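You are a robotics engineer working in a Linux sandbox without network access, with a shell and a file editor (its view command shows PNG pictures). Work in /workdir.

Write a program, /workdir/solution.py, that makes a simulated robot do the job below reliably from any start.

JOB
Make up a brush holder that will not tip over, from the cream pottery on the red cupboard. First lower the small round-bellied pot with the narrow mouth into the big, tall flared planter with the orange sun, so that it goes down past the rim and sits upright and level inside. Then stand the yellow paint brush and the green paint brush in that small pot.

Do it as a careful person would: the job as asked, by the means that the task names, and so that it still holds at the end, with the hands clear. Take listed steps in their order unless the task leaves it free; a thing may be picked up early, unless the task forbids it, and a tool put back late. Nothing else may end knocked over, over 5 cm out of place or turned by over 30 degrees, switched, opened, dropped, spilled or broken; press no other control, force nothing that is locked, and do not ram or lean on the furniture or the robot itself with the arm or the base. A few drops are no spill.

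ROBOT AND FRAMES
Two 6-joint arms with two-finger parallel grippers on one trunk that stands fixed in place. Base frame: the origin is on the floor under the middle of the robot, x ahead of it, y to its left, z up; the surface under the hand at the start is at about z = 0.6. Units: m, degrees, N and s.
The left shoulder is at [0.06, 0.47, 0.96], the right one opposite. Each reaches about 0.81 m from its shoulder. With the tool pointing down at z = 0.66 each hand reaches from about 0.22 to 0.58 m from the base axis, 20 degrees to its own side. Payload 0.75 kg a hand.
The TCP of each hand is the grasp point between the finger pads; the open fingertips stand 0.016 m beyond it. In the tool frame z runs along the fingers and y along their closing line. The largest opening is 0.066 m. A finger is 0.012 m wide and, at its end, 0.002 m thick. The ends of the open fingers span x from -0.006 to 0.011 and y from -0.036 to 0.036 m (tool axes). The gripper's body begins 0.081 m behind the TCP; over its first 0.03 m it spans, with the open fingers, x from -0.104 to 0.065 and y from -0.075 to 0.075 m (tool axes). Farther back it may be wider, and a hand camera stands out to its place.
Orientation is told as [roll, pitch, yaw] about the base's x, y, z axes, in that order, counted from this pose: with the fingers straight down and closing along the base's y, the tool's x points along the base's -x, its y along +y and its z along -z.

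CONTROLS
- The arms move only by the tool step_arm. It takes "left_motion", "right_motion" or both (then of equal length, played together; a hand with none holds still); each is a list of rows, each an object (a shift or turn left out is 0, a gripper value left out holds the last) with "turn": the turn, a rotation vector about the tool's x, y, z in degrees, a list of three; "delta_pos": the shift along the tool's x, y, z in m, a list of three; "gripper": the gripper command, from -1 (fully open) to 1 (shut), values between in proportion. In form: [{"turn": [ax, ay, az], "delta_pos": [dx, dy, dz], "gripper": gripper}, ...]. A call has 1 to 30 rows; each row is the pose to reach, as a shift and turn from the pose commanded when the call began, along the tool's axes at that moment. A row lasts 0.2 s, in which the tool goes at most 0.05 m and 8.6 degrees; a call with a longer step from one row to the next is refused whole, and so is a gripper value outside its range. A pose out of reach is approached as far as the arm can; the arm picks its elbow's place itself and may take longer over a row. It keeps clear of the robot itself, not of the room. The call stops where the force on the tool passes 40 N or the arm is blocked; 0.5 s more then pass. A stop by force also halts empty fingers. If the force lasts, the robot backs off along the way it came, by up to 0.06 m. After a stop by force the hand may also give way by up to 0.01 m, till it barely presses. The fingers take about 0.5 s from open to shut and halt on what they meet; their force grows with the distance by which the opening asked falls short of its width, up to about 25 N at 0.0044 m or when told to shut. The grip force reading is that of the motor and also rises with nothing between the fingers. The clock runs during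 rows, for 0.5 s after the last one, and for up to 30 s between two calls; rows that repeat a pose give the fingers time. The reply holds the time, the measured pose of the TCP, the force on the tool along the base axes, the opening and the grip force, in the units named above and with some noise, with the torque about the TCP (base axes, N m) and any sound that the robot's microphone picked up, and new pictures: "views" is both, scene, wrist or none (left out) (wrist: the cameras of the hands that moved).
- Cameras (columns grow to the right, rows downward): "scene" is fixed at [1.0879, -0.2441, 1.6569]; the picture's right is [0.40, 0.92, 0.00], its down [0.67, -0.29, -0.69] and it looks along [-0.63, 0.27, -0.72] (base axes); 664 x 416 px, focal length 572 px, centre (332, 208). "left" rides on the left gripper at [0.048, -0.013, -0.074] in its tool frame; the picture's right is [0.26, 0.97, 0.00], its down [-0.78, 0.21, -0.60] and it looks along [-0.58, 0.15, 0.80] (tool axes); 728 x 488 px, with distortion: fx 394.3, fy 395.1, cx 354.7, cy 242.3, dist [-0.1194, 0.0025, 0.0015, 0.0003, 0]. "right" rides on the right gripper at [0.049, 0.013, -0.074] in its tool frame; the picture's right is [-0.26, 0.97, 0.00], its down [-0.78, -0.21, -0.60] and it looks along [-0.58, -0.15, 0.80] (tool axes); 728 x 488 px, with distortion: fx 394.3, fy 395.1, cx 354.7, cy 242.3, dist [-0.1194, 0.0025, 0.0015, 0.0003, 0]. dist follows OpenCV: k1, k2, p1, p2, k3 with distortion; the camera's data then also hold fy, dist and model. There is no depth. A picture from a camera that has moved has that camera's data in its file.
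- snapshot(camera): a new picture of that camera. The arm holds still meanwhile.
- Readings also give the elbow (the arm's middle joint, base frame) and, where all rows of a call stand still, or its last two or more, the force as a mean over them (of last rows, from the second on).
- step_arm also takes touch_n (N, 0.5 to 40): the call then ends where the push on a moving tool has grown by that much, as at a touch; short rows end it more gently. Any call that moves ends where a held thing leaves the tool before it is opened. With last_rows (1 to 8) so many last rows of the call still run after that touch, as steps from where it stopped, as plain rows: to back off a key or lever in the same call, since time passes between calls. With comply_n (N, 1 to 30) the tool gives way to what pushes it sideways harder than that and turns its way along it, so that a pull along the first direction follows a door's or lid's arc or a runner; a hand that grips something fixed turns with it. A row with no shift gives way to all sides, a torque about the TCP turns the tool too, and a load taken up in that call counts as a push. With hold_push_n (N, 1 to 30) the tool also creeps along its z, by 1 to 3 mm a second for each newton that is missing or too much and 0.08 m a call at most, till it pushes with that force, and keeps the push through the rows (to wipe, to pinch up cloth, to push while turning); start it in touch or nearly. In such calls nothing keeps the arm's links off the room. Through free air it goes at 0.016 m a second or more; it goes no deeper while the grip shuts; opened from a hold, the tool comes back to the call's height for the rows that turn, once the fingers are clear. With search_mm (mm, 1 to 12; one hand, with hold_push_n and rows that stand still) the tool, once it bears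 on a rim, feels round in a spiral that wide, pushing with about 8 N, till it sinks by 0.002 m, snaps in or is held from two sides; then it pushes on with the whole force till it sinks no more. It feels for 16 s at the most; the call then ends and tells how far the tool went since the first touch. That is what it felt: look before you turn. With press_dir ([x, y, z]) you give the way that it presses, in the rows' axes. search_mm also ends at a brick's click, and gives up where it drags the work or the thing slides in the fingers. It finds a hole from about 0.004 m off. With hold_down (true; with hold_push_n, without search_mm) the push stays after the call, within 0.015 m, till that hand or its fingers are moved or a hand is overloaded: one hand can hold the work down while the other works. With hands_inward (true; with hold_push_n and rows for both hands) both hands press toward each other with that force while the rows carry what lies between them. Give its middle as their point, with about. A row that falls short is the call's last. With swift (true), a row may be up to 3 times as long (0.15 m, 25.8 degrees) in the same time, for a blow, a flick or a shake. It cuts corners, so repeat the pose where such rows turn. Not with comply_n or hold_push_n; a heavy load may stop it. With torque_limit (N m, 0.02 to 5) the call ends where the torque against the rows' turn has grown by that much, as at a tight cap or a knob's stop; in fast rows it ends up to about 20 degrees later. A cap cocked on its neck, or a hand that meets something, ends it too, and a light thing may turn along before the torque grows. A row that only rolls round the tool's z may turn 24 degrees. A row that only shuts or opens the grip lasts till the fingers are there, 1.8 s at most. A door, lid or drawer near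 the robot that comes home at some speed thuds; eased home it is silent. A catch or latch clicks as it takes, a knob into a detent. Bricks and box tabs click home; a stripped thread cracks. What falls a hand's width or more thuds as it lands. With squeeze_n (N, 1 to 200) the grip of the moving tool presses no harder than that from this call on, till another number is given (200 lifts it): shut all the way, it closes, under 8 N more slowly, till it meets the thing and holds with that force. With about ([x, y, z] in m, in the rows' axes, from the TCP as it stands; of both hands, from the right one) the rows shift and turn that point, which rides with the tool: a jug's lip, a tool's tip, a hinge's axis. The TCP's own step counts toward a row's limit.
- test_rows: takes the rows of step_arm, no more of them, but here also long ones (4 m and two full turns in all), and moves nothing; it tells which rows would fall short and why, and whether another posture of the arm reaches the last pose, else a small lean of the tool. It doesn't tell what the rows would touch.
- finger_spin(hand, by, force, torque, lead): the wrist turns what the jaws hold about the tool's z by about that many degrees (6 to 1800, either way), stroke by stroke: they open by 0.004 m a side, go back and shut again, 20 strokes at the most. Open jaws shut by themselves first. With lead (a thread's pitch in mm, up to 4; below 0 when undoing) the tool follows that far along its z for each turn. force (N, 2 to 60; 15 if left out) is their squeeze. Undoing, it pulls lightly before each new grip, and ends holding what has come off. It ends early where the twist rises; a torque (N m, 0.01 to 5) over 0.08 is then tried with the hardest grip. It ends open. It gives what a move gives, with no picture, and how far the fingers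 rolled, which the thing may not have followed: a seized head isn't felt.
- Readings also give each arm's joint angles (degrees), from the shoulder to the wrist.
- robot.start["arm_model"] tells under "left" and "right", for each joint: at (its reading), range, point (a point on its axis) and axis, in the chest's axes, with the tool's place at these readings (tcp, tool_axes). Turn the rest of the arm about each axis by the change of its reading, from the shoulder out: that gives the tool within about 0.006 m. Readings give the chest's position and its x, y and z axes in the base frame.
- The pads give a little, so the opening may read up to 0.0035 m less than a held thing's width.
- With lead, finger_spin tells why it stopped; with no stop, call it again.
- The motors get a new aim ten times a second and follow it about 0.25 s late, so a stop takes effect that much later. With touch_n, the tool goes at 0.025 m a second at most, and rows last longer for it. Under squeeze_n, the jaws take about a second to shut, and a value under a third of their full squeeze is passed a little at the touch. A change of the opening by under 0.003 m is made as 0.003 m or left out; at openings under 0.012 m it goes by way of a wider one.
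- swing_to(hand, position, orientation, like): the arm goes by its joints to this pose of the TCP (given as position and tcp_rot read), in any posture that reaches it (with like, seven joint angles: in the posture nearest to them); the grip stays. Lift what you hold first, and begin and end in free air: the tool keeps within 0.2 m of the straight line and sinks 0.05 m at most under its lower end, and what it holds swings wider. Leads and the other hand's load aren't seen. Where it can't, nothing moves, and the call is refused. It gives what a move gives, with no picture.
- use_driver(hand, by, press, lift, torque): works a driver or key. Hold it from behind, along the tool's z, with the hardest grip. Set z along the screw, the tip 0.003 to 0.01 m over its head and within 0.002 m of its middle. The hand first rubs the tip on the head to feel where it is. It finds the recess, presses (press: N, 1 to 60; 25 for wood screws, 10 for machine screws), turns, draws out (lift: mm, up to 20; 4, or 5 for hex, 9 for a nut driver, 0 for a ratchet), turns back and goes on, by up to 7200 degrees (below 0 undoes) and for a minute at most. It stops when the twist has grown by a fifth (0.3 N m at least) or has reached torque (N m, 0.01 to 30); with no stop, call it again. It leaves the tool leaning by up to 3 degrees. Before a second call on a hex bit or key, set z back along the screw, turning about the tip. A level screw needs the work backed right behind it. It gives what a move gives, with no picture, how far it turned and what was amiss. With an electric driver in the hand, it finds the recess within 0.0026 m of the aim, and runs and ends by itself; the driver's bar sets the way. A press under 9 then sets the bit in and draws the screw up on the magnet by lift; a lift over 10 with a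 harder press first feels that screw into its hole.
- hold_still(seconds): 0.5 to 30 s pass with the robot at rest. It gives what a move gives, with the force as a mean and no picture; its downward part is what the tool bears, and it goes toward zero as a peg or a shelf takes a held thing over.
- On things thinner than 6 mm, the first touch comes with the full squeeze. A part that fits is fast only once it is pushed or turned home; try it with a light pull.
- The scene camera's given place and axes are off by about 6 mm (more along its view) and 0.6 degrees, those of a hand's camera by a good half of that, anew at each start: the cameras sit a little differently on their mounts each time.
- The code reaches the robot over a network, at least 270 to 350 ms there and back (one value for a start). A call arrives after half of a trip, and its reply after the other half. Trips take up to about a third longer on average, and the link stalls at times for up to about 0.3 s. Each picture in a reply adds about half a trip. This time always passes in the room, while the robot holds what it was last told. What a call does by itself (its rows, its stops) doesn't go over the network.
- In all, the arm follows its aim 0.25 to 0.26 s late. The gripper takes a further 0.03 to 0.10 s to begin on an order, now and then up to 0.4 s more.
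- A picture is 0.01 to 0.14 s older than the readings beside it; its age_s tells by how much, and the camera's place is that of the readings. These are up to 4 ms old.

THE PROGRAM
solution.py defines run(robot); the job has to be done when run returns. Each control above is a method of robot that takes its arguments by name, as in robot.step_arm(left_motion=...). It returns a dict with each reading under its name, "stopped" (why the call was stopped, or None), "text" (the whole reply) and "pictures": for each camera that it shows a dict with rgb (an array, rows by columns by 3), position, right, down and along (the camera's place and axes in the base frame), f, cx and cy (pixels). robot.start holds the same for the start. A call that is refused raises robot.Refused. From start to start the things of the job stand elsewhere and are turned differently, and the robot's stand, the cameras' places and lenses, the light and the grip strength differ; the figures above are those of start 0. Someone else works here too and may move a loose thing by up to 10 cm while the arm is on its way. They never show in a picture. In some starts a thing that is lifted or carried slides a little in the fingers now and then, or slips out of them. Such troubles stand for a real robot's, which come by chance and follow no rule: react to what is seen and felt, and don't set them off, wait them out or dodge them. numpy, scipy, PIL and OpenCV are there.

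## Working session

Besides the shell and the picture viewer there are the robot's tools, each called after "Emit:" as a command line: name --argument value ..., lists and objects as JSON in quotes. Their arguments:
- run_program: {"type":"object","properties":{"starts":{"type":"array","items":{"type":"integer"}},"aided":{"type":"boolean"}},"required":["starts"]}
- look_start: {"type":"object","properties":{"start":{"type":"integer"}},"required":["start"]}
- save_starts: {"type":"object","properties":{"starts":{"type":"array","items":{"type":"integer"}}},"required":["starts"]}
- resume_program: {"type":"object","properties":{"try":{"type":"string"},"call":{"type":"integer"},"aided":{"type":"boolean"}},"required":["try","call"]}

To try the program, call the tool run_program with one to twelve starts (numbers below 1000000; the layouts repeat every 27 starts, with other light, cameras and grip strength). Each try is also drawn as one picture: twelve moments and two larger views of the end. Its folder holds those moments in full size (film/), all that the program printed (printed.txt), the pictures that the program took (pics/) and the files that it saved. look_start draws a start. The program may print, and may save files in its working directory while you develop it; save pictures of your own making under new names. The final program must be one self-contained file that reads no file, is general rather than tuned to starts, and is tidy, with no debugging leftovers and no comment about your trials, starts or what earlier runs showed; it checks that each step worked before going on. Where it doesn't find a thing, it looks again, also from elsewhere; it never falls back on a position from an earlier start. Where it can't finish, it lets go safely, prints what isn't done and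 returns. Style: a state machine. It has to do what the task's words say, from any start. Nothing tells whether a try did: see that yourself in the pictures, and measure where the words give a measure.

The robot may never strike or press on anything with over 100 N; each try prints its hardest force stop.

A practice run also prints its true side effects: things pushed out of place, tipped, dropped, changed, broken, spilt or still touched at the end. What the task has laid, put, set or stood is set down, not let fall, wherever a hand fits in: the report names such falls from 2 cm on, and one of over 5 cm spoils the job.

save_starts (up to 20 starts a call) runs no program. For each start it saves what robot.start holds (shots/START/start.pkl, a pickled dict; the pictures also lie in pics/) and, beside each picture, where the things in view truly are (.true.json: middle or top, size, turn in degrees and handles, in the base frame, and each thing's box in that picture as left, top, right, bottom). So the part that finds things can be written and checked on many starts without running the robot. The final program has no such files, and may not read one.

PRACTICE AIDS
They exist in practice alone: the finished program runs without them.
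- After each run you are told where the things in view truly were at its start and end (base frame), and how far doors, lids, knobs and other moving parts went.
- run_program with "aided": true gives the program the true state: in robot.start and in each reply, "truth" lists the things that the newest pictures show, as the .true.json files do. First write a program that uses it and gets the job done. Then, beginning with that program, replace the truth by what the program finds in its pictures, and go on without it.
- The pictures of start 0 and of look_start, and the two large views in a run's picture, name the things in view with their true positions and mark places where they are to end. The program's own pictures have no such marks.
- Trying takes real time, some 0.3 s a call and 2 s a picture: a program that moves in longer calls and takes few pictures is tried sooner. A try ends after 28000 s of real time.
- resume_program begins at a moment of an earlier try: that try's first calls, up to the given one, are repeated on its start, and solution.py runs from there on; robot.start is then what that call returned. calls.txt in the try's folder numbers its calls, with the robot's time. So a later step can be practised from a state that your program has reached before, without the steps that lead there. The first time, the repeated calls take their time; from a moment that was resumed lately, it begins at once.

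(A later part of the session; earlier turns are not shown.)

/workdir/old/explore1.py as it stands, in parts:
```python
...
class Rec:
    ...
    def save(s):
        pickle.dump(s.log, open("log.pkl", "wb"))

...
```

View /workdir/t.png

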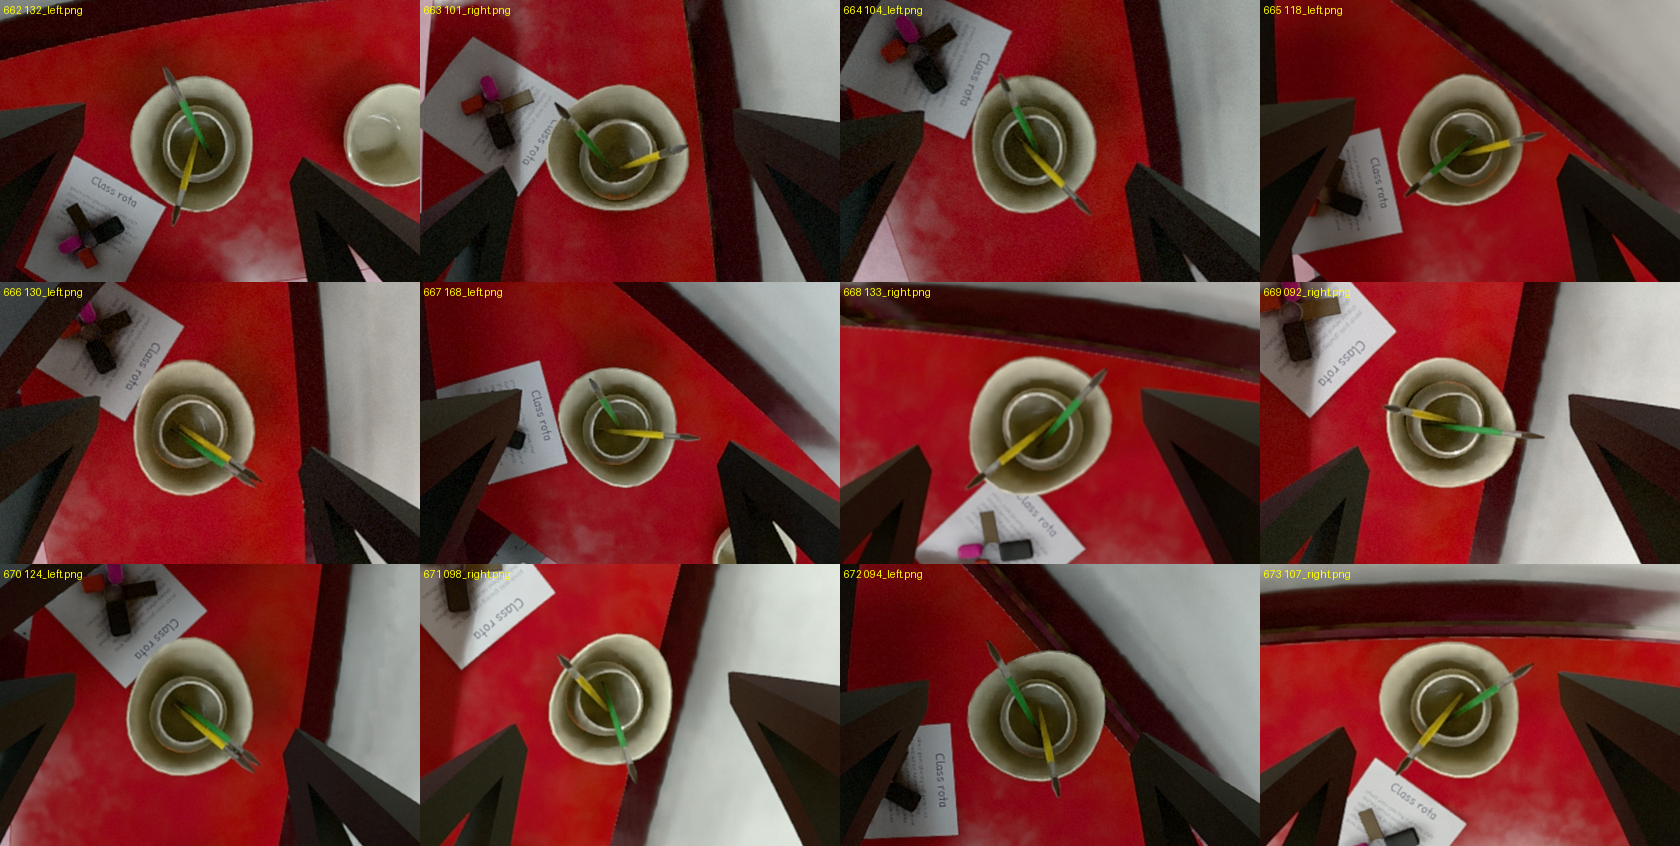

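Emit:
run_program --starts '[674,683,810,710,837,687]'

```text
start 674: the program ran to its end; ended at 217 s after 91 calls; force stops 0; side effects: none; picture: runs/058_start674/film.png
truly, at the start (base frame, m): sun pinch pot middle [0.449, 0.085, 0.641], turned -53.0 degrees; sun planter top [0.365, 0.205, 0.607], turned -53.0 degrees; paint brush middle [0.313, 0.002, 0.604], turned 136.0 degrees; sun cup top [0.449, 0.085, 0.607], turned -53.0 degrees; paint brush middle [0.515, 0.228, 0.604], turned -57.0 degrees; envelope pack middle [0.499, 0.389, 1.024], turned -45.0 degrees; voucher stand middle [0.554, 0.451, 1.105], turned -45.0 degrees; saucer middle [0.654, 0.287, 1.03], turned -53.0 degrees; cream bud vase middle [0.654, 0.287, 1.078], turned -53.0 degrees; striped mug middle [0.403, 0.53, 1.051], turned -45.0 degrees; sun planter middle [0.365, 0.205, 0.657], turned -53.0 degrees; candle holder middle [0.736, 0.205, 1.039], turned -45.0 degrees; sun bowl middle [0.555, -0.019, 0.636], turned -65.0 degrees; candle middle [0.736, 0.205, 1.135], turned -45.0 degrees; key bunch middle [0.183, 0.234, 0.61], turned -25.0 degrees; rota sheet middle [0.174, 0.227, 0.601], its own corners [[0.06, 0.292, 0.601], [0.08, 0.134, 0.6], [0.289, 0.161, 0.605], [0.267, 0.32, 0.6]], 100% lying open
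truly, at the end (base frame, m): sun pinch pot middle [0.367, 0.203, 0.648], turned -20.0 degrees; paint brush middle [0.347, 0.224, 0.689], turned 134.0 degrees; sun cup top [0.367, 0.203, 0.614], turned -20.0 degrees; paint brush middle [0.394, 0.188, 0.692], turned -11.0 degrees; striped mug middle [0.403, 0.53, 1.051], turned -45.0 degrees; envelope pack middle [0.499, 0.389, 1.024], turned -45.0 degrees; voucher stand middle [0.554, 0.451, 1.105], turned -45.0 degrees; cream bud vase middle [0.654, 0.287, 1.078], turned -53.0 degrees; saucer middle [0.654, 0.287, 1.03], turned -53.0 degrees
truly, parts that move: red cupboard right door turns from 0 (shut) to 110 (open) degrees: 0 at the start, 0 to 0 on the way, 0 at the end
Done: the pot sits in the planter and both brushes stand in it

start 683: the program ran to its end; ended at 311 s after 124 calls; force stops 0; side effects: none; picture: runs/058_start683/film.png
truly, at the start (base frame, m): sun pinch pot middle [0.473, -0.11, 0.641], turned -175.0 degrees; sun planter top [0.556, 0.073, 0.607], turned 175.0 degrees; paint brush middle [0.259, -0.198, 0.604], turned 93.0 degrees; paint brush middle [0.59, -0.205, 0.604], turned -60.0 degrees; envelope pack middle [0.678, 0.072, 1.024], turned -90.0 degrees; candle holder middle [0.715, -0.225, 1.039], turned -90.0 degrees; card pack middle [0.712, -0.344, 1.059], turned -90.0 degrees; card holder middle [0.711, -0.344, 1.072], turned -90.0 degrees; sun bowl middle [0.429, -0.256, 0.636], turned -110.0 degrees; candle middle [0.715, -0.225, 1.135], turned -90.0 degrees; doodled cup middle [0.37, -0.41, 0.635], turned -98.0 degrees; saucer middle [0.715, -0.11, 1.03], turned -98.0 degrees; cream bud vase middle [0.715, -0.11, 1.078], turned -98.0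 degrees; striped mug middle [0.71, 0.24, 1.051], turned -90.0 degrees; sun planter middle [0.556, 0.073, 0.657], turned 175.0 degrees; key bunch middle [0.345, 0.186, 0.61], turned -70.0 degrees
truly, at the end (base frame, m): sun pinch pot middle [0.558, 0.071, 0.648], turned -53.0 degrees; sun planter top [0.556, 0.073, 0.607], turned 175.0 degrees; paint brush middle [0.564, 0.043, 0.69], turned -76.0 degrees; sun cup top [0.558, 0.071, 0.614], turned -53.0 degrees; paint brush middle [0.557, 0.102, 0.694], turned 65.0 degrees; terracotta cup middle [0.675, -0.458, 1.054], turned -98.0 degrees
Done: the pot sits in the planter and both brushes stand in it

start 810: the program ran to its end; ended at 258 s after 97 calls; force stops 0; side effects: none; picture: runs/058_start810/film.png
truly, at the start (base frame, m): sun pinch pot middle [0.449, 0.085, 0.641], turned -53.0 degrees; sun planter top [0.351, 0.182, 0.607], turned -136.0 degrees; paint brush middle [0.277, -0.013, 0.604], turned -36.0 degrees; paint brush middle [0.54, 0.215, 0.604], turned -57.0 degrees; envelope pack middle [0.499, 0.389, 1.024], turned -45.0 degrees; striped mug middle [0.403, 0.53, 1.051], turned -45.0 degrees; voucher stand middle [0.554, 0.451, 1.105], turned -45.0 degrees; saucer middle [0.654, 0.287, 1.03], turned -53.0 degrees; cream bud vase middle [0.654, 0.287, 1.078], turned -53.0 degrees; sun planter middle [0.351, 0.182, 0.657], turned -136.0 degrees; glazed vase middle [0.29, 0.643, 1.086], turned 88.0 degrees; candle holder middle [0.736, 0.205, 1.039], turned -45.0 degrees; candle middle [0.736, 0.205, 1.135], turned -45.0 degrees; key bunch middle [0.183, 0.234, 0.61], turned -25.0 degrees; rota sheet middle [0.174, 0.227, 0.601], its own corners [[0.06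, 0.292, 0.601], [0.08, 0.134, 0.6], [0.289, 0.161, 0.605], [0.267, 0.32, 0.6]], 100% lying open; sun bowl middle [0.555, -0.019, 0.636], turned -65.0 degrees
truly, at the end (base frame, m): sun pinch pot middle [0.353, 0.182, 0.648], turned 10.0 degrees; sun planter top [0.351, 0.182, 0.607], turned -136.0 degrees; paint brush middle [0.329, 0.165, 0.689], turned -151.0 degrees; sun cup top [0.353, 0.182, 0.614], turned 10.0 degrees; paint brush middle [0.349, 0.149, 0.699], turned -118.0 degrees; striped mug middle [0.403, 0.53, 1.051], turned -45.0 degrees; envelope pack middle [0.499, 0.389, 1.024], turned -45.0 degrees; glazed vase middle [0.29, 0.643, 1.086], turned 88.0 degrees; voucher stand middle [0.554, 0.451, 1.105], turned -45.0 degrees; glazed pinch pot middle [0.205, 0.728, 1.051], turned -126.0 degrees; cream bud vase middle [0.654, 0.287, 1.078], turned -53.0 degrees; saucer middle [0.654, 0.287, 1.03], turned -53.0 degrees
truly, parts that move: red cupboard right door turns from 0 (shut) to 110 (open) degrees: 0 at the start, 0 to 0 on the way, 0 at the end
Done: the pot sits in the planter and both brushes stand in it

start 710: the program ran to its end; ended at 227 s after 80 calls; force stops 0; side effects: sun cup tipped; picture: runs/058_start710/film.png
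truly, at the start (base frame, m): sun pinch pot middle [0.473, -0.11, 0.641], turned -175.0 degrees; sun planter top [0.556, 0.073, 0.607], turned 175.0 degrees; paint brush middle [0.259, -0.198, 0.604], turned 93.0 degrees; paint brush middle [0.59, -0.205, 0.604], turned -60.0 degrees; terracotta cup middle [0.675, -0.458, 1.054], turned -98.0 degrees; card pack middle [0.712, -0.344, 1.059], turned -90.0 degrees; card holder middle [0.711, -0.344, 1.072], turned -90.0 degrees; candle holder middle [0.715, -0.225, 1.039], turned -90.0 degrees; candle middle [0.715, -0.225, 1.135], turned -90.0 degrees; envelope pack middle [0.678, 0.072, 1.024], turned -90.0 degrees; saucer middle [0.715, -0.11, 1.03], turned -98.0 degrees; cream bud vase middle [0.715, -0.11, 1.078], turned -98.0 degrees; pink bud vase middle [0.74, -0.533, 1.096], turned -98.0 degrees; sun planter middle [0.556, 0.073, 0.657], turned 175.0 degrees; key bunch middle [0.345, 0.186, 0.61], turned -70.0 degrees; sun bowl middle [0.429, -0.256, 0.636], turned -110.0 degrees
truly, at the end (base frame, m): sun pinch pot middle [0.529, 0.079, 0.662], turned -126.0 degrees; paint brush middle [0.259, -0.198, 0.604], turned 93.0 degrees; sun cup top [0.501, 0.074, 0.644], turned -126.0 degrees; paint brush middle [0.59, -0.205, 0.604], turned -60.0 degrees; key bunch middle [0.345, 0.186, 0.61], turned -70.0 degrees; terracotta cup middle [0.675, -0.458, 1.054], turned -98.0 degrees; rota sheet middle [0.333, 0.187, 0.601], its own corners [[0.299, 0.315, 0.601], [0.202, 0.188, 0.6], [0.368, 0.06, 0.605], [0.465, 0.187, 0.6]], 100% lying open
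Setback: the left arm stopped in row 5 (left hand): the held thing left the tool; the commanded pose is now the measured one
No way is seen to get the pot to its place
No way is seen to get the pot to its place
No way is seen to get the pot to its place
Not done: the small pot does not sit level in the planter; the yellow brush does not stand in the pot; the green brush does not stand in the pot

start 837: the program ran to its end; ended at 302 s after 115 calls; force stops 0; side effects: none; picture: runs/058_start837/film.png
truly, at the start (base frame, m): sun pinch pot middle [0.449, 0.085, 0.641], turned -53.0 degrees; sun planter top [0.351, 0.182, 0.607], turned -136.0 degrees; paint brush middle [0.277, -0.013, 0.604], turned -36.0 degrees; paint brush middle [0.54, 0.215, 0.604], turned -57.0 degrees; envelope pack middle [0.499, 0.389, 1.024], turned -45.0 degrees; striped mug middle [0.403, 0.53, 1.051], turned -45.0 degrees; voucher stand middle [0.554, 0.451, 1.105], turned -45.0 degrees; saucer middle [0.654, 0.287, 1.03], turned -53.0 degrees; cream bud vase middle [0.654, 0.287, 1.078], turned -53.0 degrees; sun planter middle [0.351, 0.182, 0.657], turned -136.0 degrees; sun bowl middle [0.555, -0.019, 0.636], turned -65.0 degrees; candle holder middle [0.736, 0.205, 1.039], turned -45.0 degrees; key bunch middle [0.183, 0.234, 0.61], turned -25.0 degrees; rota sheet middle [0.174, 0.227, 0.601], its own corners [[0.06, 0.292, 0.601], [0.08, 0.134, 0.6], [0.289, 0.161, 0.605], [0.267, 0.32, 0.6]], 100% lying open
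truly, at the end (base frame, m): sun pinch pot middle [0.353, 0.18, 0.648], turned -14.0 degrees; sun planter top [0.351, 0.182, 0.607], turned -136.0 degrees; paint brush middle [0.328, 0.195, 0.69], turned 150.0 degrees; sun cup top [0.353, 0.18, 0.614], turned -14.0 degrees; paint brush middle [0.32, 0.181, 0.696], turned 164.0 degrees; striped mug middle [0.403, 0.53, 1.051], turned -45.0 degrees; envelope pack middle [0.499, 0.389, 1.024], turned -45.0 degrees; voucher stand middle [0.554, 0.451, 1.105], turned -45.0 degrees; cream bud vase middle [0.654, 0.287, 1.078], turned -53.0 degrees; saucer middle [0.654, 0.287, 1.03], turned -53.0 degrees
truly, parts that move: red cupboard right door turns from 0 (shut) to 110 (open) degrees: 0 at the start, 0 to 0 on the way, 0 at the end
Setback: the yellow brush is not between the fingers
Done: the pot sits in the planter and both brushes stand in it

start 687: the program ran to its end; ended at 402 s after 155 calls; force stops 0; side effects: none; picture: runs/058_start687/film.png
truly, at the start (base frame, m): sun pinch pot middle [0.484, 0.05, 0.641], turned -53.0 degrees; sun planter top [0.4, 0.17, 0.607], turned -53.0 degrees; paint brush middle [0.366, -0.045, 0.604], turned -37.0 degrees; paint brush middle [0.546, 0.168, 0.604], turned -49.0 degrees; envelope pack middle [0.535, 0.354, 1.024], turned -45.0 degrees; striped mug middle [0.439, 0.495, 1.051], turned -45.0 degrees; voucher stand middle [0.59, 0.416, 1.105], turned -45.0 degrees; saucer middle [0.689, 0.251, 1.03], turned -53.0 degrees; cream bud vase middle [0.689, 0.251, 1.078], turned -53.0 degrees; sun planter middle [0.4, 0.17, 0.657], turned -53.0 degrees; glazed vase middle [0.325, 0.608, 1.086], turned 88.0 degrees; sun bowl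 middle [0.591, -0.054, 0.636], turned -65.0 degrees; key bunch middle [0.218, 0.198, 0.61], turned -25.0 degrees; rota sheet middle [0.209, 0.191, 0.601], its own corners [[0.095, 0.257, 0.601], [0.116, 0.099, 0.6], [0.324, 0.126, 0.605], [0.303, 0.284, 0.6]], 100% lying open; doodled cup middle [0.658, -0.205, 0.635], turned -53.0 degrees; candle holder middle [0.771, 0.17, 1.039], turned -45.0 degrees
truly, at the end (base frame, m): sun pinch pot middle [0.386, 0.14, 0.648], turned 82.0 degrees; sun planter top [0.382, 0.142, 0.607], turned -50.0 degrees; paint brush middle [0.353, 0.135, 0.701], turned -174.0 degrees; sun cup top [0.386, 0.14, 0.614], turned 82.0 degrees; paint brush middle [0.418, 0.132, 0.701], turned -7.0 degrees; striped mug middle [0.439, 0.495, 1.051], turned -45.0 degrees; glazed vase middle [0.325, 0.608, 1.086], turned 88.0 degrees; envelope pack middle [0.535, 0.354, 1.024], turned -45.0 degrees; voucher stand middle [0.59, 0.416, 1.105], turned -45.0 degrees; cream bud vase middle [0.689, 0.251, 1.078], turned -53.0 degrees; saucer middle [0.689, 0.251, 1.03], turned -53.0 degrees
truly, parts that move: red cupboard right door turns from 0 (shut) to 110 (open) degrees: 0 at the start, 0 to 0 on the way, 0 at the end
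Setback: the left arm stopped in row 8 (left hand): the held thing left the tool; the commanded pose is now the measured one
Done: the pot sits in the planter and both brushes stand in it
```

```bash
cd /workdir; ls runs/058_start710/pics | grep png | tr '\n' ' '; cat runs/058_start710/calls.txt | tr '\n' ';' | sed 's/ s step_arm//g'
```

```text
000_left.png 000_right.png 000_scene.png 007_scene.png 008_scene.png 012_right.png 012_scene.png 016_left.png 016_scene.png 021_left.png 031_left.png 031_scene.png 033_left.png 033_scene.png 038_right.png 038_scene.png 042_right.png 042_scene.png 044_right.png 048_right.png 048_scene.png 050_right.png 050_scene.png 053_right.png 057_right.png 057_scene.png 061_left.png 061_scene.png 064_left.png 068_left.png 068_scene.png 070_left.png 070_scene.png 074_left.png 074_scene.png 076_left.png 076_scene.png 078_left.png 078_scene.png 082_right.png 082_scene.png 084_scene.png 086_left.png 086_scene.png 088_scene.png 090_left.png 090_scene.png 092_scene.png 094_left.png 094_scene.png 096_scene.png 1 5.0 s swing_to;2 6.1 s swing_to;3 9.2;4 11.4;5 11.7 s snapshot;6 14.4 s snapshot;7 23.9;8 25.0;9 26.1;10 34.6;11 38.3;12 39.4;13 41.6;14 42.8;15 45.3;16 46.4;17 49.3;18 52.8;19 55.5;20 57.8;21 60.2;22 63.1;23 64.2;24 66.9;25 68.0;26 73.9;27 79.2;28 80.3;29 88.3;30 89.4;31 90.5;32 93.5;33 94.5;34 97.2;35 99.3;36 100.5;37 104.5;38 105.7;39 108.4;40 110.2;41 111.3;42 113.2;43 115.6;44 116.7;45 121.9;46 126.7;47 127.8;48 130.0;49 132.3;50 133.4;51 136.4;52 138.5;53 139.6;54 146.0;55 147.1;56 150.4;57 151.5 s swing_to;58 153.4;59 154.5;60 157.0;61 158.1;62 160.5;63 161.6;64 167.9;65 173.1;66 174.2;67 180.1;68 180.6 s snapshot;69 187.7;70 188.7;71 195.5;72 195.8 s snapshot;73 204.1;74 205.1;75 212.8;76 213.1 s snapshot;77 219.6;78 220.7;79 226.4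;80 226.8 s snapshot;
```

View /workdir/runs/058_start710/film.png

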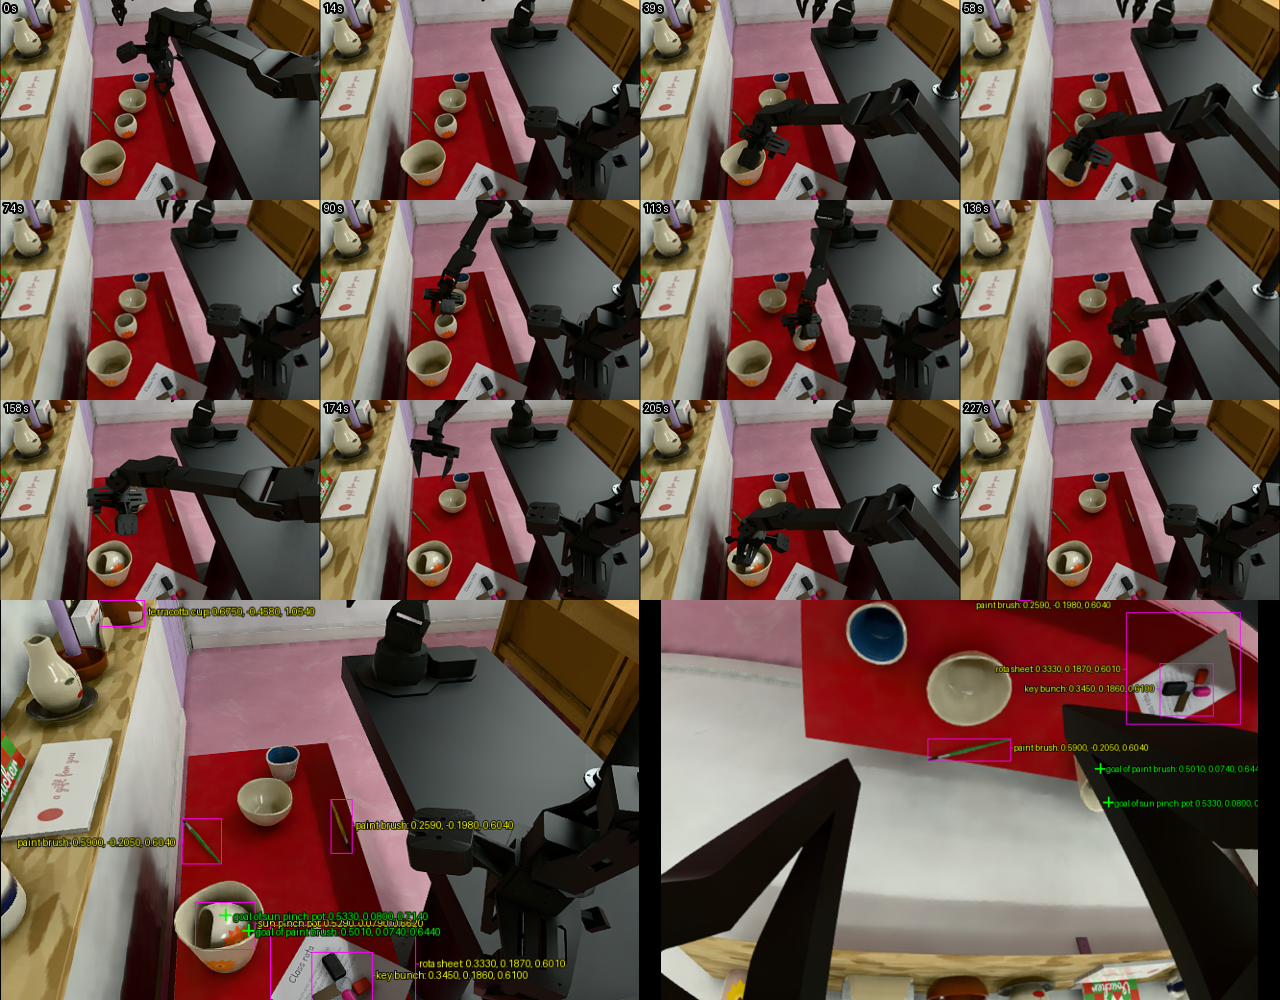

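```bash
cd /workdir && python3 - <<'EOF'
from PIL import Image, ImageDraw
F=['064_left','068_left','068_scene','070_left','070_scene','074_left','076_left','078_left','082_right']
W,H=520,348
im=Image.new('RGB',(W*3,H*3))
for i,f in enumerate(F):
    a=Image.open(f'runs/058_start710/pics/{f}.png').convert('RGB').point(lambda v:255*(v/255)**.75).resize((W,H),Image.LANCZOS)
    ImageDraw.Draw(a).text((4,4),f,fill='yellow');im.paste(a,((i%3)*W,(i//3)*H))
im.save('t.png')
EOF
cat src/g_plan.py
```

```text
# ---------------------------------------------------------------- choice of hand, grip and place

POT_OPEN, POT_LOOSE, BRUSH_OPEN = 0.034, 0.018, 0.032
POT_LEAN = 19 * DEG                # how the pot's wall leans in at the rim
TIP_CORNERS = np.array([[0.0076, 0, 0.0175], [-0.0021, 0, 0.0168]])
RELAY_COST = 2.5
SLIDES = (0.022, 0.036)            # how far the planter may be slid to make room

# `relay` is where the thing is to rest on the top if it cannot go straight to its goal.
Plan = namedtuple("Plan", "hand thing grip spin relay cost push", defaults=[False])


def spun(angle):
    return Pose(np.zeros(3), axis_rot(2, angle))


def backed(poses, distance):
    return poses.shifted(-distance * poses.axis)


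def is_pottery(thing):
    return isinstance(thing, Vessel)


def lies_flat(thing):
    return not is_pottery(thing) and thing.inside is None


def lies_tipped(thing):
    return is_pottery(thing) and thing.on_top and is_tipped(thing.pose)


def opening(thing):
    if is_pottery(thing):
        return POT_LOOSE if thing.inside else POT_OPEN
    return BRUSH_OPEN


def grips(thing):
    """Tool poses in the thing's frame with their costs, and whether each will do for the last step."""
    if is_pottery(thing):
        widest = 49 if lies_tipped(thing) else 28
        pitch, side = grid(np.arange(-widest, widest + 1, 7) * DEG, [0, np.pi])
        lean = POT_LEAN if thing.name == "pot" else -10 * DEG
        R = axis_rot(1, np.pi - lean) @ axis_rot(2, side + np.pi / 2) @ axis_rot(1, pitch)
        depth = 0.003 - 0.007 * ramp(np.abs(pitch), 28 * DEG, 49 * DEG)      # a slanted finger would ride on the rim
        p = np.c_[thing.radii[-1] - WALL / 2 + depth * np.sin(lean), 0 * depth, thing.height - depth]
        return Pose(p, R), (pitch / (25 * DEG)) ** 2, np.abs(pitch) < 30 * DEG
    station, pitch, flip = grid([0.03, 0.055, 0.08, 0.105, 0.122, 0.14], np.arange(-35, 36, 10) * DEG, [0, np.pi])
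    R = axis_rot(1, np.pi / 2 + pitch) @ axis_rot(2, flip + np.pi)
    depth = (TIP_CORNERS @ np.swapaxes(R, 1, 2))[..., 0]
    overlap = 2 * Brush.RADIUS if thing.inside else Brush.RADIUS
    along = (depth.max(1) - overlap - 0.003 * R[:, 0, 0]) / R[:, 0, 2]
    held = np.stack([np.full_like(along, 0.003), 0 * along, along], -1)
    poses = Pose(station[:, None] * UP - (R @ held[..., None])[..., 0], R)
    costs = ((station - 0.118) / 0.07) ** 2 + (pitch / (38 * DEG)) ** 4 + 0.2 * (flip > 0)
    return poses, costs, (station > 0.1) & (flip == 0)


def spins(thing, step=10):
    """Turns about the thing's own axis that leave it as it is, and what they cost."""
    if is_pottery(thing):
        angles = np.arange(0, 360, step) * DEG
        return angles, 0 * angles
    if thing.inside and step <= 10:
        angles = np.arange(-105, 106, 15) * DEG
        return angles, (angles / (70 * DEG)) ** 2
    angles = np.array([0, -10, 10, -19, 19, -27, 27, -30, 30, -34, 34] if step <= 10 else [0, -12, 12]) * DEG
    return angles, (angles / (16 * DEG)) ** 2 + (angles / (28 * DEG)) ** 10


def resting(thing, pose):
    """The pose of a thing at rest, with a brush's spin set to zero."""
    return pose if is_pottery(thing) else pointing(pose.p, pose.axis)


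def hover(thing, tools):
    """Where the open hand waits above a grip."""
    return tools.shifted(way_up(tools)) if lies_flat(thing) else backed(tools, 0.055)


def way_up(tools):
    """The shift that takes the hand off the top: straight up or, close to the beam, out from under it."""
    return 0.055 * UP + ramp(tools.p[..., :1], BEAM_FRONT + 0.08, BEAM_FRONT + 0.04) * [0.04, 0, -0.027]


def top_stages(thing, tools):
    touch = (thing, "top")
    return [(tools, opening(thing), None, touch), (hover(thing, tools), opening(thing), None, ()),
            (tools.shifted(0.55 * way_up(tools)), 0.008, None, touch)]


def goal_vessel(world, thing):
    return world.things["planter" if is_pottery(thing) else "pot"]


def goal_poses(world, thing):
    """Poses in which the thing may be let go at the end, and what they cost."""
    vessel = goal_vessel(world, thing)
    floor = world.where(vessel).p + FLOOR * UP
    if is_pottery(thing):          # a pot that has sagged in the fingers may touch down a little askew
        lean, toward, spin = grid(np.array([0, 3, 6] if thing.hand else [0]) * DEG, np.arange(0, 360, 45) * DEG,
                                  spins(thing)[0])
        R, keep = rot(lean[:, None] * heading(toward)) @ axis_rot(2, spin), (lean > 0) | (toward == 0)
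        middle = floor + (POT_MIDDLE + thing.radii[0] * np.sin(lean))[:, None] * UP
        return Pose(middle - POT_MIDDLE * R[..., 2], R)[keep], lean[keep] / (2 * DEG)
    toward, lean, aside, spin = grid(np.arange(0, 360, 15) * DEG, np.array([12, 22, 30]) * DEG, [0, -0.012, 0.012],
                                     np.arange(-120, 121, 30) * DEG)
    ahead = np.sqrt((vessel.mouth - 0.011) ** 2 - aside ** 2) - (vessel.height - FLOOR) * np.tan(lean)
    foot = ahead[:, None] * heading(toward) + aside[:, None] * heading(toward + np.pi / 2) + 0.004 * UP
    poses = Pose(floor + foot, axis_rot(2, toward) @ axis_rot(1, lean) @ axis_rot(2, spin + np.pi))
    costs = 0.3 * ((lean - 19 * DEG) / (12 * DEG)) ** 2 + 0.15 * (aside != 0)
    if any(isinstance(t, Brush) and t.inside for t in world.things.values()):
        return poses, costs
    keep = aside == 0              # the first brush had better lean away from where the hands come from
    return poses[keep], (costs + 1.5 * ramp(np.abs(spin), 90 * DEG, 20 * DEG))[keep]


def goal_rise(world, thing, poses):
    """The shift from goal poses to where the thing waits over the vessel's middle, clear of the planter."""
    return (world.where(goal_vessel(world, thing)).p - poses.p) * [1, 1, 0] + 0.125 * UP


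def goal_costs(space, thing, poses, grip):
    """Cost of each goal pose with each grip, as grips by poses. Plans keep a margin that a held thing may use up."""
    spare = 0.003 * (thing.hand is not None)
    tools, rise = poses[None] @ grip[:, None], goal_rise(space.world, thing, poses)
    if is_pottery(thing):
        return space.cost([(tools, POT_LOOSE, None, ()), (tools.shifted(rise), 0.006, None, ()),
                           (backed(tools, 0.03), POT_LOOSE, None, ())], least=-0.001 - spare)
    costs = space.cost([(tools, BRUSH_OPEN, None, ()), (tools.shifted(rise), 0.008, None, ()),
                        (tools.shifted(0.2 * rise), 0.008, None, ()), (tools.shifted(0.45 * rise), 0.008, None, ()),
                        (backed(tools, 0.06), BRUSH_OPEN, None, ())], least=0.002 - spare)
    shaft = np.concatenate([poses.shifted(k * rise).apply(thing.spheres()[0]) for k in np.arange(0, 0.9, 0.06)], 1)
    for other, into in space.things:
        if not is_pottery(other):
            costs += 2 * ramp(other.gap(shaft @ into.R.T + into.p).min(1) - Brush.RADIUS, 0.008, -0.004)
    return costs


def footprint(thing, poses):
    if is_pottery(thing):
        return poses.apply(np.vstack([thing.rings[5, ::4], [0, 0, 0]]))
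    return poses.apply(np.array([(0, y, s) for s in np.arange(0, 0.181, 0.02) for y in (-0.012, 0.012)]))


def room_on_top(world, thing, poses):
    """How far the thing, standing in each of these poses, is from the top's edges and the other things."""
    points = footprint(thing, poses)
    room = world.inset(points).min(1)
    for other in world.things.values():
        if other.known and other.on_top and other is not thing:
            if is_pottery(other):
                gap = length((points - world.middle(other))[..., :2]) - other.radius
            else:
                gap = other.gap(world.where(other).inv().apply(points * [1, 1, 0] + TOP * UP))
            room = np.minimum(room, gap.min(1))
    return room


def free_spots(world, thing):
    """Poses on the bare top in which the thing can be set down for another grip, and what they cost."""
    spots, here = top_points(0.025).reshape(-1, 3), world.middle(thing)
    spots = spots[(world.inset(spots) > 0.03) & (length((spots - here)[:, :2]) < 0.45)]
    if is_pottery(thing):
        poses, margin = Pose(spots, np.eye(3)), 0.012
    else:
        i, angle = grid(np.arange(len(spots)), np.arange(0, 360, 30) * DEG)
        poses, margin = lying(spots[i], angle), 0.008
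    points, room = footprint(thing, poses), room_on_top(world, thing, poses)
    covered_by_it = (length((points - here)[..., :2]) < 0.06) & thing.on_top
    keep = (room > margin) & (world.is_bare(points) | covered_by_it).all(1)
    return poses[keep], ramp(room[keep], margin + 0.025, margin)


def top_costs(space, thing, poses, grip, step=10):
    """Cost of each grip with each spin for a thing that rests in these poses, as poses by grips by spins."""
    angles, costs = spins(thing, step)
    tools = poses[:, None, None] @ spun(angles)[None, None] @ grip[None, :, None]
    return space.cost(top_stages(thing, tools), -0.001 if thing.inside else 0.002) + costs


def pick_costs(world, thing, hand, avoid=()):
    """Cost of taking the thing where it is, as grips by spins. `avoid` lists (hand, tool pose) that failed."""
    grip, grip_costs, _ = grips(thing)
    here = resting(thing, world.where(thing))
    costs = top_costs(Space(world, hand, other_arm=False), thing, here[None], grip)[0] + grip_costs[:, None]
    tools = here @ spun(spins(thing)[0])[None] @ grip[:, None]
    for tried in (pose for tried_hand, pose in avoid if tried_hand == hand):
        costs += 2 * ramp(length(tools.p - tried.p) / 0.04 + length(tools.R - tried.R).sum(-1) / 1.5, 1, 0)
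    return costs


def finish_costs(world, thing, hand):
    """Cost of bringing the thing to its goal with each grip."""
    grip, _, final = grips(thing)
    goals, extra = goal_poses(world, thing)
    costs = np.full(len(final), np.inf)
    costs[final] = (goal_costs(Space(world, hand, thing, other_arm=False), thing, goals, grip[final]) + extra).min(1)
    return costs


def choose_plan(world, thing, avoid=(), misfits=()):
    """The cheapest way to get a thing to its goal, if need be by setting it down on the way.

    `misfits` lists the pushes that were made and the plans whose grip turned out not to suit the goal.
    """
    (grip, grip_costs, _), angles = grips(thing), spins(thing)[0]
    picks = {hand: pick_costs(world, thing, hand, avoid) for hand in HANDS}
    finish = {hand: finish_costs(world, thing, hand) for hand in HANDS}
    for plan in misfits:
        finish[plan.hand] += 2 * (length(grip.R - plan.grip.R).sum(-1) < 0.01)
    plans = []
    for hand in HANDS:
        total = picks[hand] + finish[hand][:, None]
        g, s = np.unravel_index(total.argmin(), total.shape)
        plans.append(Plan(hand, thing, grip[g], angles[s], None, total[g, s]))
    if min(plan.cost for plan in plans) > RELAY_COST + 1:
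        spots, spot_costs = free_spots(world, thing)
        spaces = {hand: Space(world, hand, without=thing, other_arm=False) for hand in HANDS}
        onward = np.full(len(spot_costs), np.inf)
        for hand in HANDS:
            good = cheapest(finish[hand] + grip_costs, 6)
            costs = top_costs(spaces[hand], thing, spots, grip[good], 20).min(2) + (finish[hand] + grip_costs)[good]
            onward = np.minimum(onward, costs.min(1, initial=np.inf))
        near = cheapest(onward + spot_costs, 400)
        for hand in HANDS:
            good = cheapest(picks[hand].min(1), 24)
            total = top_costs(spaces[hand], thing, spots[near], grip[good], 20).min(2) + picks[hand].min(1)[good] \
                + (onward + spot_costs)[near, None] + RELAY_COST
            if total.size:
                i, g = np.unravel_index(total.argmin(), total.shape)
                plans.append(Plan(hand, thing, grip[good[g]], angles[picks[hand][good[g]].argmin()],
                                  spots[near[i]], total[i, g]))
    if lies_tipped(thing):
        plans.append(choose_push(world, 3 * sum(plan.push for plan in misfits)))
    return best_plan(plans)


def hardship(world, things):
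    """How hard it is to pick up the things and to bring the first to its goal, with the best hand for each."""
    costs = [min(pick_costs(world, thing, hand).min() for hand in HANDS) for thing in things]
    costs.append(min((finish_costs(world, things[0], hand) + grips(things[0])[1]).min() for hand in HANDS))
    return np.minimum(costs, 15).sum()


def choose_slide(world, things, moved):
    """A plan that slides the planter a little, if that makes it much easier to deal with the things."""
    planter = world.things["planter"]
    (grip, grip_costs, _), angles, here = grips(planter), spins(planter)[0], world.where(planter)
    ways, distances = grid(np.arange(0, 360, 30) * DEG, SLIDES)
    shifts = distances[:, None] * heading(ways)
    spots = here.shifted(shifts)
    leading = spots.p[:, None] + planter.radii[0] * heading(ways[:, None] + np.linspace(-1, 1, 9))
    extra = 40 * distances + 3 * (1 - world.is_bare(leading).mean(1))
    extra[(room_on_top(world, planter, spots) < 0) | (length(shifts + moved) > SLIDES[-1] + 0.002)] = np.inf
    offsets = angles - ways[:, None]
    extra = (extra[:, None] + 8 * np.sin(offsets) ** 2 + (np.cos(offsets) < 0))[:, None] + grip_costs[:, None]
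    load = [planter] + world.contents(planter)
    best = Plan(None, planter, None, None, None, hardship(world, things) - 1)
    starts = {hand: top_costs(Space(world, hand, other_arm=False), planter, here[None], grip)[0] for hand in HANDS}
    for i in np.flatnonzero(np.isfinite(extra).any((1, 2))):
        poses = [t.pose for t in load]
        for thing in load:
            thing.pose = thing.pose.shifted(shifts[i])
        after = hardship(world, things)
        for hand in HANDS:
            there = top_costs(Space(world, hand, other_arm=False), planter, spots[i][None], grip)[0]
            costs = after + extra[i] + (starts[hand] + there) / 2
            g, s = np.unravel_index(costs.argmin(), costs.shape)
            if costs[g, s] < best.cost:
                best = Plan(hand, planter, grip[g], angles[s], spots[i], costs[g, s])
        for thing, pose in zip(load, poses):
            thing.pose = pose
    return best if best.hand else None


def righting_stroke(pose):
    """For a pot on its side: the way of a push on the top of its rim, and where the pot then stands.

    The fingers rise faster than the rim, so that their friction lifts it instead of holding it down.
    """
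    ahead = heading(bearing(pose.axis))
    pivot = pose.apply(np.array([[0.03, 0, 0]]))[0] * [1, 1, 0] + TOP * UP
    angles = np.array([tilt(pose), 52 * DEG, 26 * DEG]) - 39 * DEG
    rim = 0.103 * np.c_[np.sin(angles), np.cos(angles)]
    way = pivot + (rim + [[0.026, -0.009], [0.008, 0.003], [0.006, 0.004]]) @ [ahead, UP]
    return way, Pose(pivot - 0.03 * ahead, np.eye(3))


def choose_push(world, handicap):
    """A plan that tips the fallen pot back onto its base with the fingertips, or None."""
    pot, pose = world.things["pot"], world.where(world.things["pot"])
    way, upright = righting_stroke(pose)
    room = room_on_top(world, pot, upright[None])[0]
    if world.inset(upright.p) < 0.035 or room < -0.028:
        return None
    pitch, roll, flip = grid(np.arange(-27, 37, 9) * DEG, np.arange(-24, 25, 8) * DEG, [0, np.pi])
    R = axis_rot(2, bearing(pose.axis)) @ axis_rot(1, np.pi + pitch) @ axis_rot(0, roll) @ axis_rot(2, flip)
    tools, plans = Pose(way[0], R), []
    extra = ((pitch - 9 * DEG) / (24 * DEG)) ** 2 + (roll / (16 * DEG)) ** 2 + handicap
    extra += 10 * ramp(room, -0.008, -0.028) + 6 * (1 - world.is_bare(footprint(pot, upright)).mean())
    for hand in HANDS:
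        costs = extra + Space(world, hand, other_arm=False).cost(top_stages(pot, tools))
        costs += Space(world, hand, pot, other_arm=False).cost([(Pose(p, R), POT_OPEN, None, ()) for p in way])
        plans += [Plan(hand, pot, pose.inv() @ tools[i], 0, upright, costs[i], True) for i in cheapest(costs, 1)]
    return best_plan(plans)


def best_plan(plans):
    return min((plan for plan in plans if plan and np.isfinite(plan.cost)), key=lambda plan: plan.cost, default=None)


def cheapest(costs, count):
    order = np.argsort(costs)[:count]
    return order[np.isfinite(costs[order])]


def choose_view(world, hand, targets, steep=False, avoid=()):
    """A posture from which the hand's camera sees the target points, not from the places in `avoid`, or None."""
    random, count = world.random, 4000
    space, centre = Space(world, hand), targets.mean(0)
    size = length(targets - centre).max()
    slant = np.sqrt(random.uniform(0, 1, count)) * (30 if steep else 50) * DEG
    R = axis_rot(2, random.uniform(-np.pi, np.pi, count)) @ axis_rot(1, np.pi - slant) \
        @ axis_rot(2, random.uniform(-np.pi, np.pi, count))
    distance = random.uniform(0.16, 0.34, count) + size
    cameras = Pose(centre - distance[:, None] * R[..., 2], R @ axis_rot(0, -10 * DEG))
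    q = inverse(hand, cameras @ world.mounts[hand].inv())
    keep = np.flatnonzero(space.slack(q).min(1) > 4 * DEG)[:500]
    keep = keep[space.clearance(q[keep], FULL_OPEN) > 0.04]
    costs = slant[keep] / 0.5 + distance[keep] / 0.25 + length((q[keep] - world.joints(hand)) * REACH) / 0.35
    for eye in avoid:
        costs += 3 * ramp(length(cameras.p[keep] - eye), 0.12, 0.03)
    best = [(cost + 4 * world.hidden(targets, cameras.p[i]).mean(), i)
            for cost, i in sorted(zip(costs, keep))[:40]]
    return q[min(best)[1]] if best else None


def choose_park(world, hand, eye):
    """A posture over the beam that leaves the top to the other arm and to the scene camera at `eye`."""
    side, space = 1 if hand == "left" else -1, Space(world, hand)
    waist, shoulder, elbow = grid(np.arange(-90, 91, 15) * DEG, np.array([-60, -45, -30]) * DEG,
                                  np.array([25, 40, 55]) * DEG)
    q = np.stack([waist, shoulder, elbow, 0 * waist, np.minimum(80 * DEG - shoulder - elbow, 100 * DEG), 0 * waist], -1)
    points, radii = arm_spheres(hand, q, FULL_OPEN)
    costs = length((q - world.joints(hand)) * REACH) - 4 * np.minimum((side * points[..., 1]).min(1), 0.3)
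    for thing in world.things.values():
        if thing.known:
            ray = unit(world.where(thing).p - eye)
            miss = length(np.cross(points - eye, ray)) - radii
            costs += (0.3 if thing.name in ("bowl", "cup") else 1) * ramp(miss.min(1), 0.06, 0)
    costs[space.clearance(q, FULL_OPEN) < 0.04] = np.inf
    return [q[i] for i in cheapest(costs, 4)]
```

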